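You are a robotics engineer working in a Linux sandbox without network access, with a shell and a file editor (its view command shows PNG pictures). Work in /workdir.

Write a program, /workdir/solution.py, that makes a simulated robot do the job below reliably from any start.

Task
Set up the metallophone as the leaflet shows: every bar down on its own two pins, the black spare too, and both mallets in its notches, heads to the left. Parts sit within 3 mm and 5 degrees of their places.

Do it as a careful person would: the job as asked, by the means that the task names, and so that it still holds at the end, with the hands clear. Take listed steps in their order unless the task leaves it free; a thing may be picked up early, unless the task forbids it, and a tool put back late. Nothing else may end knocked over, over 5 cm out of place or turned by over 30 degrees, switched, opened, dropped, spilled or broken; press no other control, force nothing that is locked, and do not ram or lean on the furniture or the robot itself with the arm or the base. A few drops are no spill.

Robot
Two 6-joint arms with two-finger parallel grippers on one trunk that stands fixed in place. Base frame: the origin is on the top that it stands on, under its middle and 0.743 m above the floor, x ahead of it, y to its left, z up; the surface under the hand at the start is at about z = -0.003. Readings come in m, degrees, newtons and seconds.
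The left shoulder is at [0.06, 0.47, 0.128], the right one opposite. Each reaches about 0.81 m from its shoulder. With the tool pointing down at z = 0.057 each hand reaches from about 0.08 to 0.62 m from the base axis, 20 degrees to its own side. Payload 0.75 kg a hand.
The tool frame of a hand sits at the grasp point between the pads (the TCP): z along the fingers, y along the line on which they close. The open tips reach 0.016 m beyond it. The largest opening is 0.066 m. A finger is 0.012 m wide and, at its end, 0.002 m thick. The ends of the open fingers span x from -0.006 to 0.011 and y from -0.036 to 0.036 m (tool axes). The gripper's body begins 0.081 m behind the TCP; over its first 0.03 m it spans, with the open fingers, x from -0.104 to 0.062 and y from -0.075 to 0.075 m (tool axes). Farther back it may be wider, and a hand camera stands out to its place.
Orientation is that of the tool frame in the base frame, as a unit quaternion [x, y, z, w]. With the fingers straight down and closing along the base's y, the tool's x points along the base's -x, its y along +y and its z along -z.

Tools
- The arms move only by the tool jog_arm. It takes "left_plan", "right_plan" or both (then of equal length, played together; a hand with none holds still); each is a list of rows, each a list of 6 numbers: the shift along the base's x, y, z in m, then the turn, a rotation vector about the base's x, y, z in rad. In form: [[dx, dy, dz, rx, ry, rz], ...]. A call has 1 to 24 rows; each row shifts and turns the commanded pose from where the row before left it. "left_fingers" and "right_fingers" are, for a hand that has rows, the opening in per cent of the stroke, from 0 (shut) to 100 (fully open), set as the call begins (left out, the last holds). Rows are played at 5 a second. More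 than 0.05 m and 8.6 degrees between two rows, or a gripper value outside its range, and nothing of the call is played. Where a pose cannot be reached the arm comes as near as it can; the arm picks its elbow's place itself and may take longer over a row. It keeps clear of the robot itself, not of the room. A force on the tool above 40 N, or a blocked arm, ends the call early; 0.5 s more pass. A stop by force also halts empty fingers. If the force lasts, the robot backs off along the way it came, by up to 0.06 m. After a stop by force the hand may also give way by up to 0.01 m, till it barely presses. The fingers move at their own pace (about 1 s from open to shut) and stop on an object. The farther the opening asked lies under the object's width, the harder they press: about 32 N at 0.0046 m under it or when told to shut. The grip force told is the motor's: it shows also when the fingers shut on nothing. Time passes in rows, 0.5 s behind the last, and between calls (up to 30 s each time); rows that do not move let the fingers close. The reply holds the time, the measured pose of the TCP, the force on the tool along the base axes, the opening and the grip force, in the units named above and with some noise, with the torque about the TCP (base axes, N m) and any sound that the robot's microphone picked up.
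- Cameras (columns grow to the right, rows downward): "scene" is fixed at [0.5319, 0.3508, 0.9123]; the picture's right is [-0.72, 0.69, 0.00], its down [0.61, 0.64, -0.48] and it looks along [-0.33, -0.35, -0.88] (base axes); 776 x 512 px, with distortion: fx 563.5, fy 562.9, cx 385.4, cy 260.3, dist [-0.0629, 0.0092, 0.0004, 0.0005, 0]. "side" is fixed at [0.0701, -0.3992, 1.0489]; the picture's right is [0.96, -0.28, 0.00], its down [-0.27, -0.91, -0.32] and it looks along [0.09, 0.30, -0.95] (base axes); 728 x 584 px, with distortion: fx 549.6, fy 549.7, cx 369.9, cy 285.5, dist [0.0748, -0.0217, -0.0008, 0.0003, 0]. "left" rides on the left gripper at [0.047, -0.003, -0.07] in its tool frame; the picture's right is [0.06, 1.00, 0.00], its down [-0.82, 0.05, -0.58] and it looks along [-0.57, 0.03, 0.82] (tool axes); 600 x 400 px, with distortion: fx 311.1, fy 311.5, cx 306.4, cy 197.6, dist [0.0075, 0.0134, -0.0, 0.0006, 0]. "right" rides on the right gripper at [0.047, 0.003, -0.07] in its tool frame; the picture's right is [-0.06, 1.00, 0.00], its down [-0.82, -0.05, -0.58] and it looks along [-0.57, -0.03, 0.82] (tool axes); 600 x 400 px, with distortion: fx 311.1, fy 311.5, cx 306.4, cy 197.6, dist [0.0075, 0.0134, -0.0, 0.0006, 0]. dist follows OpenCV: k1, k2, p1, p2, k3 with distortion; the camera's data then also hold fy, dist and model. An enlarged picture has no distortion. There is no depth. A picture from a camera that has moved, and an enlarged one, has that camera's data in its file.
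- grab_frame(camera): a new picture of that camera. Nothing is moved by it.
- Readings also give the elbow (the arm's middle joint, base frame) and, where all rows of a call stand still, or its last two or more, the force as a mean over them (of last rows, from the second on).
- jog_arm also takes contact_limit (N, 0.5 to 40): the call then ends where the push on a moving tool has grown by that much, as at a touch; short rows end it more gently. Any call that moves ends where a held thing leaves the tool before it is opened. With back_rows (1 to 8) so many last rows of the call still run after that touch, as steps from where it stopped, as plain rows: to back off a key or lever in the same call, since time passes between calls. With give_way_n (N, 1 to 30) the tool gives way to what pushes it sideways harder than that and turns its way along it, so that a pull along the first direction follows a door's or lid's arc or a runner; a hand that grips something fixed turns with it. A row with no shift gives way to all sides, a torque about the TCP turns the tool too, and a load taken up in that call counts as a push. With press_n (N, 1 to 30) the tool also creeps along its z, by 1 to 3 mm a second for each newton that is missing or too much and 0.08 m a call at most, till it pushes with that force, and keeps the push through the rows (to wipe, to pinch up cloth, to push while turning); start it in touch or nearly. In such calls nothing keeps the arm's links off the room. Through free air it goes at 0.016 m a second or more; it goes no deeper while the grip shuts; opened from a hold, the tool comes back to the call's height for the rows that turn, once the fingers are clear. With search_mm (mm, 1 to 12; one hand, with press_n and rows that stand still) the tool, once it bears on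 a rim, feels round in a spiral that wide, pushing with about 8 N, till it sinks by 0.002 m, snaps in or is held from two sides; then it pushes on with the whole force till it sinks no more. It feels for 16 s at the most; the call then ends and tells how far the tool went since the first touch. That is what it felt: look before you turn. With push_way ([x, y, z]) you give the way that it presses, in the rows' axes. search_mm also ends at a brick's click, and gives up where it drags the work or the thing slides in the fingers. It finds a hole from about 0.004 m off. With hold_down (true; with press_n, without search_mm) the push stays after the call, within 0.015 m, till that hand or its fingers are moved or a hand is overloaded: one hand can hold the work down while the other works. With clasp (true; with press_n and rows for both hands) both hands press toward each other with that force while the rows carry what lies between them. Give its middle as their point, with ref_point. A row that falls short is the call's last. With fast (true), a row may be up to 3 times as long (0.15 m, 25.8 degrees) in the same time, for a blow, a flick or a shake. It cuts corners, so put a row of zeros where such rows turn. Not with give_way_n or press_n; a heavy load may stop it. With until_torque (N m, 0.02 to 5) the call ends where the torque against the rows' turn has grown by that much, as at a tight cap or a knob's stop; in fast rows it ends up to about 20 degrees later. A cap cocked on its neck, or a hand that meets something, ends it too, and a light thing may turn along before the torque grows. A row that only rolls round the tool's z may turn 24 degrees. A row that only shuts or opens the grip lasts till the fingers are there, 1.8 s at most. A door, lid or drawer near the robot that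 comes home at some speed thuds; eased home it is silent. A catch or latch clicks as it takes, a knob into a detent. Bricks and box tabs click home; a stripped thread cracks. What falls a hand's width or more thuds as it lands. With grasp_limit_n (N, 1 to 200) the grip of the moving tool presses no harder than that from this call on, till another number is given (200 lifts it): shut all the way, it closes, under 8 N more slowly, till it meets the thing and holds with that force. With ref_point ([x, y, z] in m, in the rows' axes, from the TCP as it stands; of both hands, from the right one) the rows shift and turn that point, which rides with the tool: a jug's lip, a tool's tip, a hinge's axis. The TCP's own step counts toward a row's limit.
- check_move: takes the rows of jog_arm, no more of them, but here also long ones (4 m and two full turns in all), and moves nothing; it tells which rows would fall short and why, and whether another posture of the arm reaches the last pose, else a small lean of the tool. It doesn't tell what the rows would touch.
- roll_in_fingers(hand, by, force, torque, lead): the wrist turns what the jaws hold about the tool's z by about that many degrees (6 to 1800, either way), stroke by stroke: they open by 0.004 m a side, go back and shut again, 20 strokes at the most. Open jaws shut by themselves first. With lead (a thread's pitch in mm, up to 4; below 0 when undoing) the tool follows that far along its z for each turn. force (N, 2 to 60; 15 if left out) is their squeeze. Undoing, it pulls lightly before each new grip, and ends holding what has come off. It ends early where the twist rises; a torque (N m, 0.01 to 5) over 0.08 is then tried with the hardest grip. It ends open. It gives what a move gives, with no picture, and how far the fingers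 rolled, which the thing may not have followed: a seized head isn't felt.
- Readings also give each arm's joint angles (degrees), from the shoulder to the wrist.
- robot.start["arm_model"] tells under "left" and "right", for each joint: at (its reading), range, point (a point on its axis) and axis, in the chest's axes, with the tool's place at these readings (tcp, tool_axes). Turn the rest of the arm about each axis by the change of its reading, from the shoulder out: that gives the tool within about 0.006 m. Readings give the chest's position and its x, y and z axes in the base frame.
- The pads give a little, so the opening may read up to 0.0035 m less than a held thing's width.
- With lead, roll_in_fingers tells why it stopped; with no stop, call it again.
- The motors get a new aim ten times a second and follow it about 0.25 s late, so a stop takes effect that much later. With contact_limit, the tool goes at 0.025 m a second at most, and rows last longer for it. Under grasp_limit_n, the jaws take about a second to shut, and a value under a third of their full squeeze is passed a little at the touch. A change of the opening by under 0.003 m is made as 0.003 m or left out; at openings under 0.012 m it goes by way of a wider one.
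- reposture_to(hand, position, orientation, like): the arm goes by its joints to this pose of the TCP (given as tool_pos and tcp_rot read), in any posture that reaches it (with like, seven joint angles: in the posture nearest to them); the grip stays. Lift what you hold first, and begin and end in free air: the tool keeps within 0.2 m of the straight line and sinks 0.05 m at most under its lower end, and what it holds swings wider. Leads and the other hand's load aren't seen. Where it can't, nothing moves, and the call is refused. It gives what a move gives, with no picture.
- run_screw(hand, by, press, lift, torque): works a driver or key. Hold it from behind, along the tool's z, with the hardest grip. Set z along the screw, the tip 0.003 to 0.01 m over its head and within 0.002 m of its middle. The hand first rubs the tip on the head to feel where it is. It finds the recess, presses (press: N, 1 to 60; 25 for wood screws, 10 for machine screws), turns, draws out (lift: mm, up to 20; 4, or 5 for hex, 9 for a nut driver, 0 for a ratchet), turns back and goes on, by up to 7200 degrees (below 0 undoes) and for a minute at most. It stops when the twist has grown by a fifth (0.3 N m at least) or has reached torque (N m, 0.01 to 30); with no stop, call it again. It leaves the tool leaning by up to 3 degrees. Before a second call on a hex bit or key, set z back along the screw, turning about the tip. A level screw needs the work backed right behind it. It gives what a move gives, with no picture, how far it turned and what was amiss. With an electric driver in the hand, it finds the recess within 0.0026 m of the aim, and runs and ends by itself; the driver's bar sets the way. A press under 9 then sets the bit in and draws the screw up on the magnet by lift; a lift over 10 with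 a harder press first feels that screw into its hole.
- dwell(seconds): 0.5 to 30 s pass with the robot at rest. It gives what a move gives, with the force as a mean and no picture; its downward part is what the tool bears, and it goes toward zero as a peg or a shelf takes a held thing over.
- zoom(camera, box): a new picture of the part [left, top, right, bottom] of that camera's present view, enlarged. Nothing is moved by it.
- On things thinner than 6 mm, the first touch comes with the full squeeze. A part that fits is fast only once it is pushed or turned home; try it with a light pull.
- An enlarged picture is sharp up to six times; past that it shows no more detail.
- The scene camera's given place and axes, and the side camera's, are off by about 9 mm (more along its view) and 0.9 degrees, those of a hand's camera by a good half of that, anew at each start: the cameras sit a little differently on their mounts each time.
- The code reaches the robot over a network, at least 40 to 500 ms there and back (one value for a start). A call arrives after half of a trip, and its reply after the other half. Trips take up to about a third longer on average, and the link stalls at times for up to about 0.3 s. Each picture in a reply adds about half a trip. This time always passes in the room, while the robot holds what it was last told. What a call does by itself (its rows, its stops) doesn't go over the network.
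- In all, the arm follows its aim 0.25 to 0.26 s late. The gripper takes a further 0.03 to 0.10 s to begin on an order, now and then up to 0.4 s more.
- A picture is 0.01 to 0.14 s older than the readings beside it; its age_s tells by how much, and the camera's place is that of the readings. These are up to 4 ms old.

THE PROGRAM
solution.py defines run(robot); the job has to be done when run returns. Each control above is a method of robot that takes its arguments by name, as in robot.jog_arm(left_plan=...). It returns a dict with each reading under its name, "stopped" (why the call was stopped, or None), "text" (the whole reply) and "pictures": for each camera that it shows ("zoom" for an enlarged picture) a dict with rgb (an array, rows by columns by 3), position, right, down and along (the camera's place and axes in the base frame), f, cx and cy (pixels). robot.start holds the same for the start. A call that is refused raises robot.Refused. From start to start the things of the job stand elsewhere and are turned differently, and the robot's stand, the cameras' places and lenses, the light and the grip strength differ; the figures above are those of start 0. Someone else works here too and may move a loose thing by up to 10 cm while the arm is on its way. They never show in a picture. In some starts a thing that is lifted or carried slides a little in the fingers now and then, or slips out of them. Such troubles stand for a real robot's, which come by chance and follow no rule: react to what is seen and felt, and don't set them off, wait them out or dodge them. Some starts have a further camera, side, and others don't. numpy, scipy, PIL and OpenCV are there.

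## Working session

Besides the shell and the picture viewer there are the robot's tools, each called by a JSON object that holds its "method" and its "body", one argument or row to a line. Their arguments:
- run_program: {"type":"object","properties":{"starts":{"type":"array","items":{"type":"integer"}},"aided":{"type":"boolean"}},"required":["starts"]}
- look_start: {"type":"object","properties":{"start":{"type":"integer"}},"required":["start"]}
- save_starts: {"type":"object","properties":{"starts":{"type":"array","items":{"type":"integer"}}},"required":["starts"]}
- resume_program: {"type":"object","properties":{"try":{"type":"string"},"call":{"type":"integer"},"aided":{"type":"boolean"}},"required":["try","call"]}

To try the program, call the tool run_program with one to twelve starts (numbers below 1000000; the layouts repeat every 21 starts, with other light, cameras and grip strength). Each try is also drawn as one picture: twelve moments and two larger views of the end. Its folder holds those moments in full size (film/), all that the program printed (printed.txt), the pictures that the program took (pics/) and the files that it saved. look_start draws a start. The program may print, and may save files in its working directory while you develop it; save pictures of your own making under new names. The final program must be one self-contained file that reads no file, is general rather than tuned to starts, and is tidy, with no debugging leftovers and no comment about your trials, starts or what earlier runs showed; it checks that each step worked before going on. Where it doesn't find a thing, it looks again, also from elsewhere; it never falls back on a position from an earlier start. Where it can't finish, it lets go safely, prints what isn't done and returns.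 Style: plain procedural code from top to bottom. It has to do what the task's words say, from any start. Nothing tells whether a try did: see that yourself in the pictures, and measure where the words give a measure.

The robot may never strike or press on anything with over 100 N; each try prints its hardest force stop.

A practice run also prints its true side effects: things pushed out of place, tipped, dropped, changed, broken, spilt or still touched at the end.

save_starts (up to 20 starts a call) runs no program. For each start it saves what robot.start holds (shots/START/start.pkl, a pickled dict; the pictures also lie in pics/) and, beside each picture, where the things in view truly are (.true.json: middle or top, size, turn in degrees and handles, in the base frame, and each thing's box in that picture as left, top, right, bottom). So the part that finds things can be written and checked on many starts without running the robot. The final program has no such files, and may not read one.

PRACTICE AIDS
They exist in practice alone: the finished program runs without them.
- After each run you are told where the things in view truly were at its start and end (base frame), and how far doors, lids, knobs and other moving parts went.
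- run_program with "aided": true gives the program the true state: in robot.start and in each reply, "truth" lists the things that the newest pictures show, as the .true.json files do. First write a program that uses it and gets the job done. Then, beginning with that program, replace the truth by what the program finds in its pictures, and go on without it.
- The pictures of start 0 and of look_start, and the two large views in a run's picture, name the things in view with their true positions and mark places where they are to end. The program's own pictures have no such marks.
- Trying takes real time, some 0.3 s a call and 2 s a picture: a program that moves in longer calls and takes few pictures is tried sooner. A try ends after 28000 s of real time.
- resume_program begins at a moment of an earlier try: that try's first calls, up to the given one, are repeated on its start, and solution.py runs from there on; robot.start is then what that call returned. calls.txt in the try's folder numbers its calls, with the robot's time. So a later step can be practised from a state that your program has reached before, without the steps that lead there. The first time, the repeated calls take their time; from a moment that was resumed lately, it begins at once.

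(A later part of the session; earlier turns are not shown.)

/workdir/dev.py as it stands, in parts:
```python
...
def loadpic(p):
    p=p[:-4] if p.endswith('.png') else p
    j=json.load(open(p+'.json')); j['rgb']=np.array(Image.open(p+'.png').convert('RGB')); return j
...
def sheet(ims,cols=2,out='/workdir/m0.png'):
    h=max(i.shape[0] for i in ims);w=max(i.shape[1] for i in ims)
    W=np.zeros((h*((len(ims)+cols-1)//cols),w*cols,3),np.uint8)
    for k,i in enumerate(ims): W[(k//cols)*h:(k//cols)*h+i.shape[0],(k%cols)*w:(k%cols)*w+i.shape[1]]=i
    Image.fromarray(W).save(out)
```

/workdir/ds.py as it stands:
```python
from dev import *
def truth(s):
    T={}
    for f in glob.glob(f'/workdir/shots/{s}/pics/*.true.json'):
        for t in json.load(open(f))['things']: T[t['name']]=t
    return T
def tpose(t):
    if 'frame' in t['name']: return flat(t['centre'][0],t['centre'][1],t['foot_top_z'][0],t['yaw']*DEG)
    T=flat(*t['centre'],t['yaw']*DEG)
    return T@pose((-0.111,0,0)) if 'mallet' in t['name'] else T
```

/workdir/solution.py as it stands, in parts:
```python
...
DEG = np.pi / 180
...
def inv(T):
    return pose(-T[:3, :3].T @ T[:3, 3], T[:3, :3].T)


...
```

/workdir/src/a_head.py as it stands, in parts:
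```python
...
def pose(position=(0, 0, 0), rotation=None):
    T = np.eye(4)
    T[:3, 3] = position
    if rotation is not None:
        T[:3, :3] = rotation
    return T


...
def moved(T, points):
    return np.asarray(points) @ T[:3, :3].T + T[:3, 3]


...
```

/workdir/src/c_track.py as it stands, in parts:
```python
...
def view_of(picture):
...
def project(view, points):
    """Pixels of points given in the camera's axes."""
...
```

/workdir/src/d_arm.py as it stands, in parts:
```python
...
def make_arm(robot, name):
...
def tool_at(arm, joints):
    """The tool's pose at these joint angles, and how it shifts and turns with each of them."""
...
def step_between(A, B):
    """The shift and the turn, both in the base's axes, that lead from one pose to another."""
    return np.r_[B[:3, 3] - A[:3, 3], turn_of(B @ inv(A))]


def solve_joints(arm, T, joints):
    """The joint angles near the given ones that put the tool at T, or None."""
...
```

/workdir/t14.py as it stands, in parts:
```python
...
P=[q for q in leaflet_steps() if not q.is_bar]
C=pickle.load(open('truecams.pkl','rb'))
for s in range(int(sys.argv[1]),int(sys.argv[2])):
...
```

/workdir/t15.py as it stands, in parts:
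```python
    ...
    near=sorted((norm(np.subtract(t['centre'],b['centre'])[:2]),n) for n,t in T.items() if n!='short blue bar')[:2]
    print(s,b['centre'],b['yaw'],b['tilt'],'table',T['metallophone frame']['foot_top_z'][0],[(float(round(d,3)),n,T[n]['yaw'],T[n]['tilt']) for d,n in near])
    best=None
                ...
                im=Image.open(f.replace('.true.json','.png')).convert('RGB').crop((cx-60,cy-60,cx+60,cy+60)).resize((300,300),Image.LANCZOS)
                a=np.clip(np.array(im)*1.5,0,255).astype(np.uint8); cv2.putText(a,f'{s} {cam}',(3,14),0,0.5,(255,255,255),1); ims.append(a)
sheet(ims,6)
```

View /workdir/m0.png

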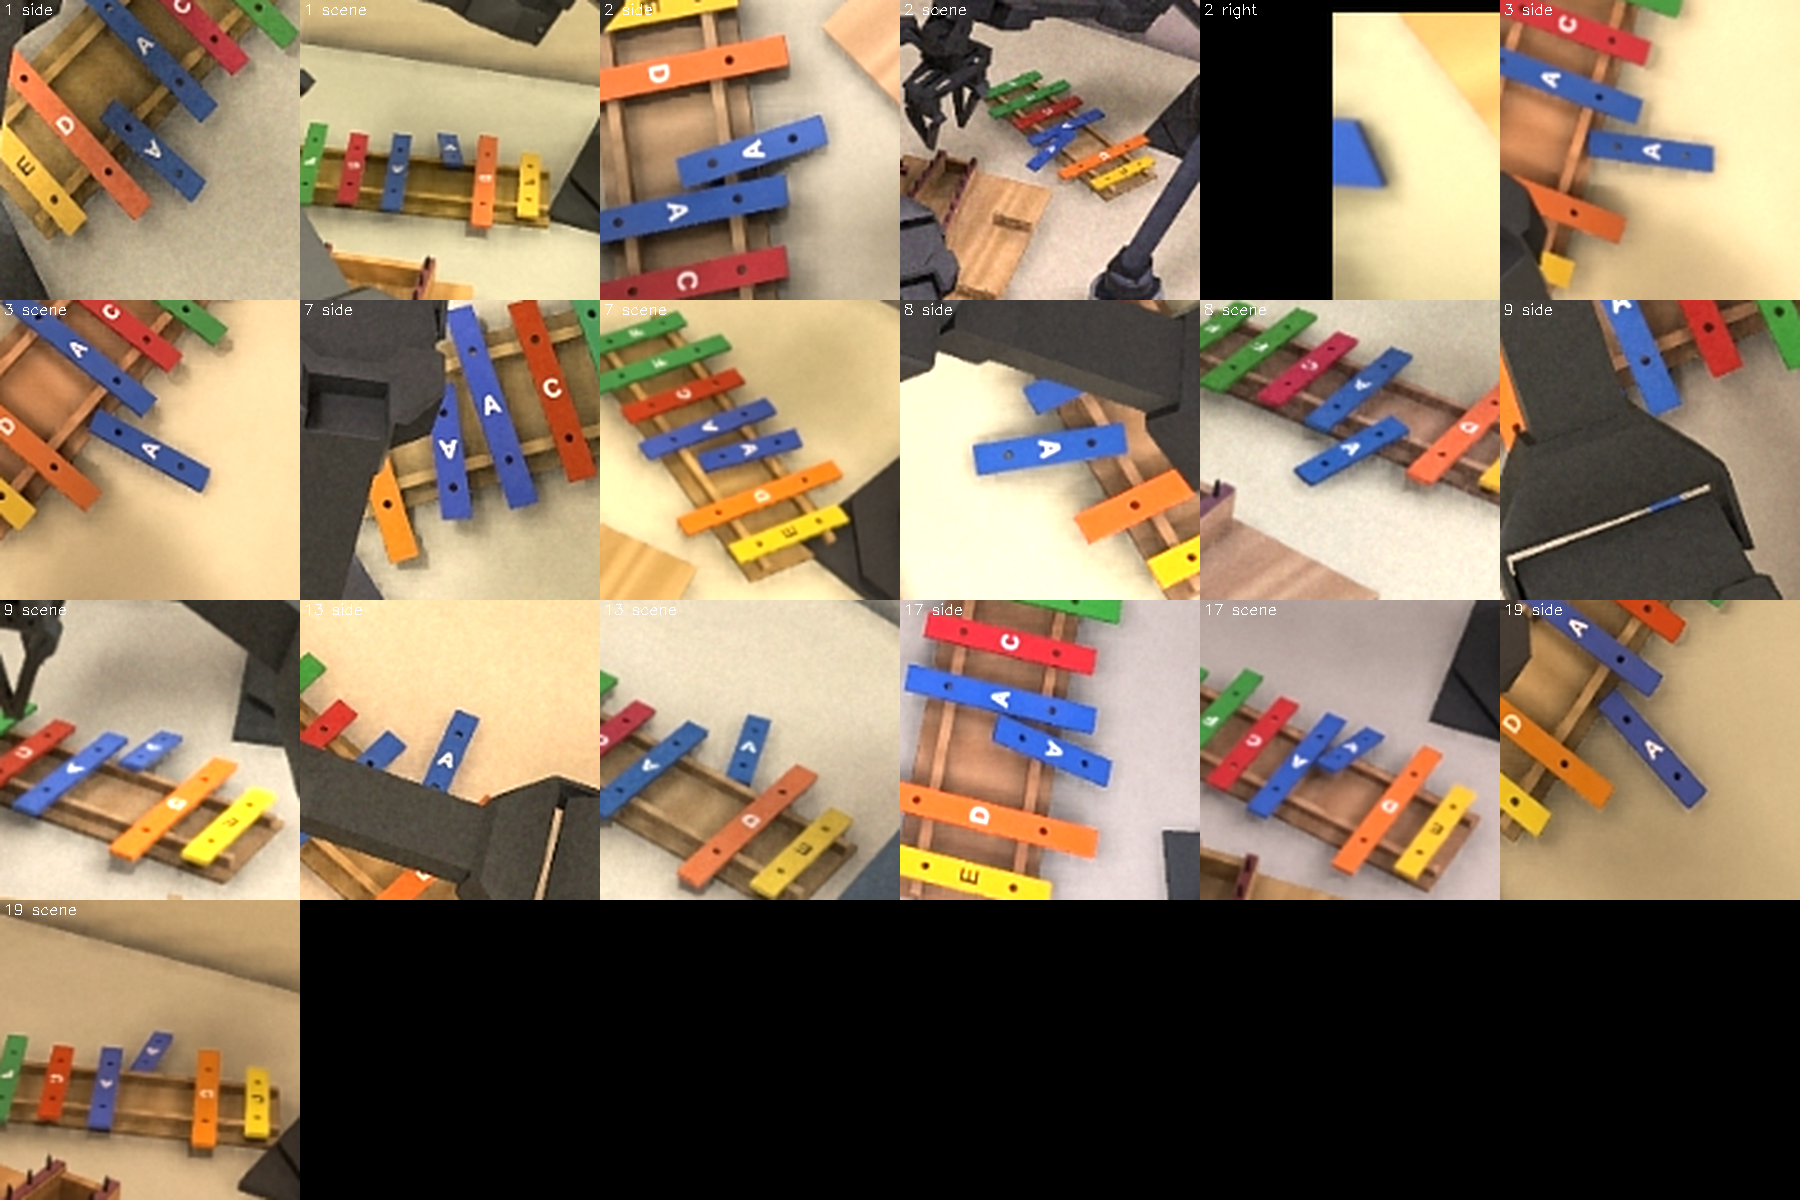

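```bash
cd /workdir && cat > t16.py <<'E'
from ds import *
tc=pickle.load(open('truecams.pkl','rb')); print(list(tc.keys())[:4]); print(list(truth(0).keys())[15:])
ims=[]
for s in range(21):
    T=truth(s); z=T['metallophone frame']['foot_top_z'][0]
    cam='side' if os.path.exists(f'shots/{s}/pics/000_side.png') else 'scene'
    v=view_of(loadpic(f'shots/{s}/pics/000_{cam}.png'))
    if (s,cam) in tc: v.T=tc[(s,cam)]
    x,y=np.meshgrid(np.arange(0.85,-0.15,-0.004),np.arange(0.65,-0.65,-0.004),indexing='ij')
    px=project(v,moved(inv(v.T),np.stack([x,y,x*0+z],-1)))
    im=cv2.remap(v.rgb,px.astype(np.float32),None,cv2.INTER_LINEAR)
    im=np.clip(im*1.3,0,255).astype(np.uint8)
    cv2.putText(im,f'{s} {cam}',(3,14),0,0.5,(255,255,255),1); ims.append(im)
sheet(ims,6)
E
python3 t16.py
```

```text
[(0, 'scene'), (0, 'side'), (1, 'scene'), (1, 'side')]
['ball mallet']
```

View /workdir/m0.png

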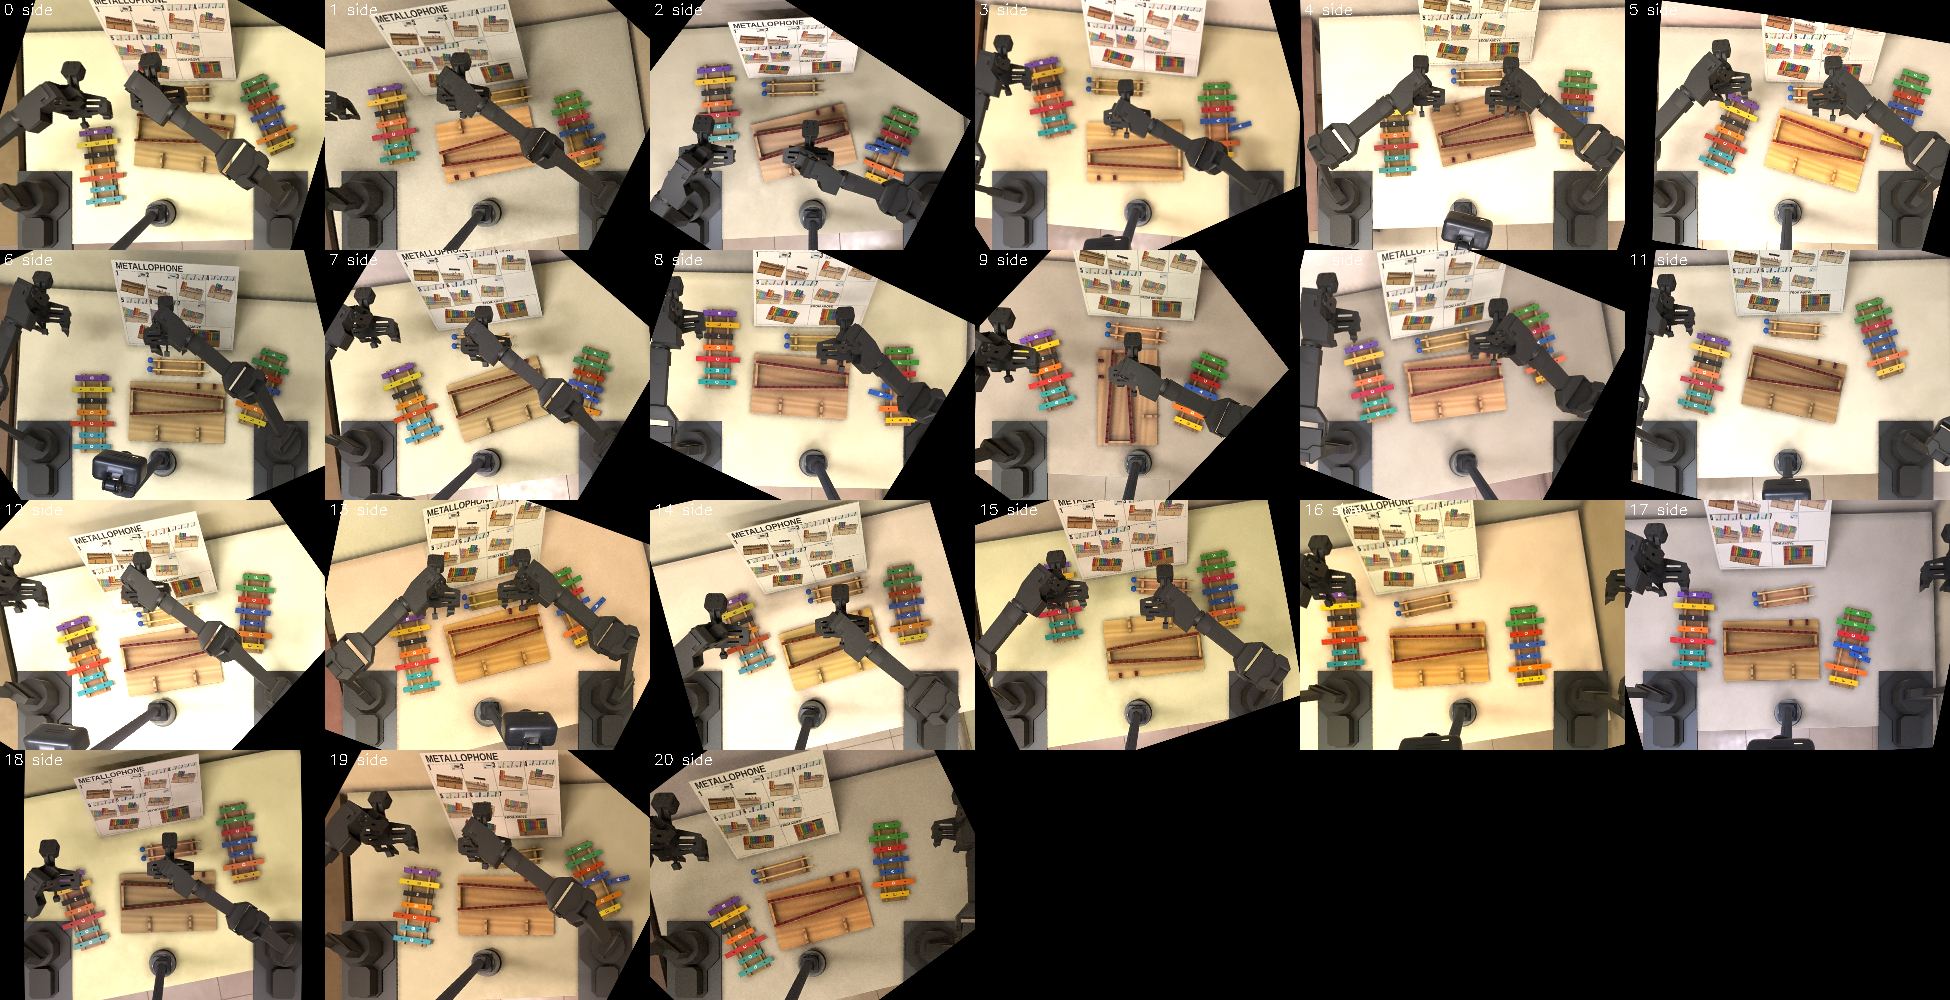

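```bash
cd /workdir && grep -l err12 *.py; python3 - <<'E'
import pickle
d=pickle.load(open('/workdir/err12.pkl','rb'))
print(type(d),len(d)); print(d[0] if isinstance(d,list) else list(d.items())[0])
E
cat $(grep -l "err12" *.py | head -1) | head -50
```

```text
t4.py
<class 'list'> 46
{'h': 'left', 'tool': array([[-9.84783796e-01, -1.73783181e-01,  5.30782279e-04,
         2.40293947e-01],
       [-1.73709480e-01,  9.84446402e-01,  2.62735349e-02,
         8.71338352e-02],
       [-5.08842517e-03,  2.57815495e-02, -9.99654650e-01,
         1.38773614e-01],
       [ 0.00000000e+00,  0.00000000e+00,  0.00000000e+00,
         1.00000000e+00]]), 'true': array([[-0.98099754, -0.19343132,  0.01510448,  0.2457745 ],
       [-0.19137694,  0.97750289,  0.08867334,  0.09408841],
       [-0.03191688,  0.08409768, -0.99594623,  0.13695863],
       [ 0.        ,  0.        ,  0.        ,  1.        ]]), 'q': [65.1, 14.9, 0.0, 87.4, -0.6, 79.0, 75.3], 'tag': 'frame', 'cov': array([[ 2.00886207e-08,  6.44101213e-09, -1.40510090e-10,
        -3.72474978e-08, -5.88363744e-08,  7.05125079e-08],
       [ 6.44101213e-09,  8.19177106e-08, -1.76188797e-07,
         9.94571275e-07,  5.70505053e-07,  2.41689448e-07],
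       [-1.40510090e-10, -1.76188797e-07,  4.25690647e-07,
        -2.15764917e-06, -1.46906930e-06, -4.68811304e-07],
       [-3.72474978e-08,  9.94571275e-07, -2.15764917e-06,
         1.80975718e-05,  2.88241063e-06,  5.60419464e-07],
       [-5.88363744e-08,  5.70505053e-07, -1.46906930e-06,
         2.88241063e-06,  1.48064171e-05,  5.47964265e-06],
       [ 7.05125079e-08,  2.41689448e-07, -4.68811304e-07,
         5.60419464e-07,  5.47964265e-06,  2.99399758e-06]]), 'F': array([[ 0.17364818,  0.98480775,  0.        ,  0.21      ],
       [-0.98480775,  0.17364818,  0.        , -0.036     ],
       [ 0.        ,  0.        ,  1.        , -0.001     ],
       [ 0.        ,  0.        ,  0.        ,  1.        ]])}
from dev import *
M0={'left':pose(np.array([47.18,-3.48,-68.98])*MM,turn([-0.49096, -0.46158, 1.45931])),'right':pose(np.array([47.43,2.94,-69.48])*MM,turn([-0.47019, -0.49737, 1.574]))}
L=pickle.load(open('runs/007_start12/log.pkl','rb'))
P=[x for t,x in L if t=='pic']
F=flat(0.21,-0.036,-0.001,-80*DEG); sh=frame_shape(); ims=[]; out=[]
for h in M0:
    x=[x for x in P if x['cam']==h and x['tag']=='finger']
    f=fit_pose(view_of(x[0]['pic']),inv(M0[h]),finger_outline(0.066),doubt(np.array([3.5,3.5,6]),0.4,M0[h])); M=inv(f.T)
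    v=view_of(x[3]['pic']); hide_fingers(v,M,0.02); ims.append(draw(v,[],1))
    for x in P:
        if x['cam']!=h or x['tag'] not in('frame','line'): continue
        v=view_of(x['pic']); hide_fingers(v,M,0.066); tool=v.T@inv(M0[h]); T0=inv(tool@M)@F
        f=fit_pose(v,T0,sh,doubt(5,3,inv(F)@tool)); true=F@inv(f.T)@inv(M)
        e=true@inv(tool)
        print(h,x['tag'],tool[:3,3],round(yaw_of(tool@pose((0,0,0),np.diag([-1,1,-1])))/DEG),'sup %.2f'%f.support,'dp',((true[:3,3]-tool[:3,3])*1000).round(1),'rot',(turn_of(e)/DEG).round(2),'tool',(turn_of(inv(tool)@true)/DEG).round(2),x['r'][h+'_joint angles'])
        out.append(dict(h=h,tool=tool,true=true,q=x['r'][h+'_joint angles'],tag=x['tag'],cov=f.cov,F=F))
        if len(ims)%3: ims.append(draw(v,[f],1))
pickle.dump(out,open('err12.pkl','wb'))
sheet(ims,3)
```

```bash
cd /workdir && cat > t17.py <<'E'
from dev import *
d=pickle.load(open('err12.pkl','rb'))
st=pickle.load(open('shots/12/start.pkl','rb'))
rb=SimpleNamespace(start=st)
for h in ('left','right'):
    arm=make_arm(rb,h); X=[x for x in d if x['h']==h and x['tag']=='frame']
    for x in X:
        x['j']=solve_joints(arm,x['tool'],np.radians(x['q'])[arm.live]); x['off']=solve_joints(arm,x['true'],x['j'])-x['j']
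    print(h,len(X),'offsets',np.mean([x['off'] for x in X],0)/DEG,'sd',np.std([x['off'] for x in X],0)/DEG)
    e1=[];e2=[]
    for a in X:
        for b in X:
            if a is b: continue
            p1=pose(b['tool'][:3,3]+a['true'][:3,3]-a['tool'][:3,3],(a['true']@inv(a['tool']))[:3,:3]@b['tool'][:3,:3])
            p2=tool_at(arm,b['j']+a['off'])[0]
            e1.append(step_between(p1,b['true']));e2.append(step_between(p2,b['true']))
    u=np.r_[[1000]*3,[1/DEG]*3]
    print(' base',np.sqrt(np.mean(np.square(e1),0))*u,'\n joint',np.sqrt(np.mean(np.square(e2),0))*u)
    print(' j1 range',[round(x['q'][0]) for x in X],'j6',[round(x['q'][6]) for x in X])
    print(arm.limits/DEG, arm.points, arm.axes, arm.zero/DEG)
print([k for k in st.keys()]); print(st['pictures']['left'].keys())
E
python3 t17.py
```

```text
left 14 offsets [ 0.152  1.158 -1.095 -2.654  2.626  1.677] sd [0.269 0.252 0.507 0.454 0.519 0.323]
 base [1.764 0.948 1.289 0.232 0.748 0.332] 
 joint [1.072 1.168 1.468 0.272 0.739 0.081]
 j1 range [65, 70, 64, 72, 57, 72, 60, 69, 62, 62, 55, 63, 64, 72] j6 [75, 80, 74, 82, 68, 82, 0, -21, -29, -67, -116, -107, -26, 83]
[[-175.  175.]
 [-104.   70.]
 [   2.  178.]
 [-175.  175.]
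 [-105.  126.]
 [-175.  175.]] [[0.06  0.47  0.08 ]
 [0.06  0.47  0.128]
 [0.077 0.458 0.433]
 [0.231 0.343 0.49 ]
 [0.308 0.286 0.519]
 [0.306 0.287 0.414]] [[ 0.     0.    -1.   ]
 [ 0.596  0.803  0.   ]
 [ 0.596  0.803  0.   ]
 [-0.77   0.571 -0.285]
 [ 0.596  0.803 -0.001]
 [ 0.015 -0.011  1.   ]] [ 36.59  -7.37  80.8    0.03 107.65  36.51]
right 14 offsets [ 0.235  0.735 -0.701 -1.681  1.166 -1.518] sd [0.109 0.322 0.474 0.178 0.345 0.17 ]
 base [0.793 1.202 1.014 0.356 0.371 0.213] 
 joint [0.664 1.682 0.791 0.276 0.26  0.16 ]
 j1 range [62, 61, 61, 72, 67, 68, 72, 70, 57, 62, 59, 64, 73, 67] j6 [53, 51, 51, 62, 57, 58, 12, -21, -34, -67, -112, -107, -17, 56]
[[-175.  175.]
 [-104.   70.]
 [   2.  178.]
 [-175.  175.]
 [-105.  126.]
 [-175.  175.]] [[ 0.06  -0.47   0.08 ]
 [ 0.06  -0.47   0.128]
 [ 0.189 -0.281  0.332]
 [ 0.297 -0.122  0.385]
 [ 0.351 -0.043  0.412]
 [ 0.35  -0.045  0.307]] [[ 0.     0.     1.   ]
 [-0.827  0.563  0.   ]
 [-0.827  0.563  0.   ]
 [ 0.542  0.796  0.269]
 [-0.827  0.562  0.001]
 [-0.014 -0.019 -1.   ]] [ 55.76  37.06  37.37   0.06 106.96  55.21]
['stopped', 'text', 'time', 'left_tool_pos', 'left_tcp_rot', 'left_force', 'left_torque', 'left_gripper_width', 'left_grip_force', 'left_joint angles', 'left_elbow', 'right_tool_pos', 'right_tcp_rot', 'right_force', 'right_torque', 'right_gripper_width', 'right_grip_force', 'right_joint angles', 'right_elbow', 'chest position', 'chest axes', 'pictures', 'arm_model']
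dict_keys(['position', 'right', 'down', 'along', 'f', 'cx', 'cy', 'fy', 'dist', 'model', 'age_s', 'rgb'])
```

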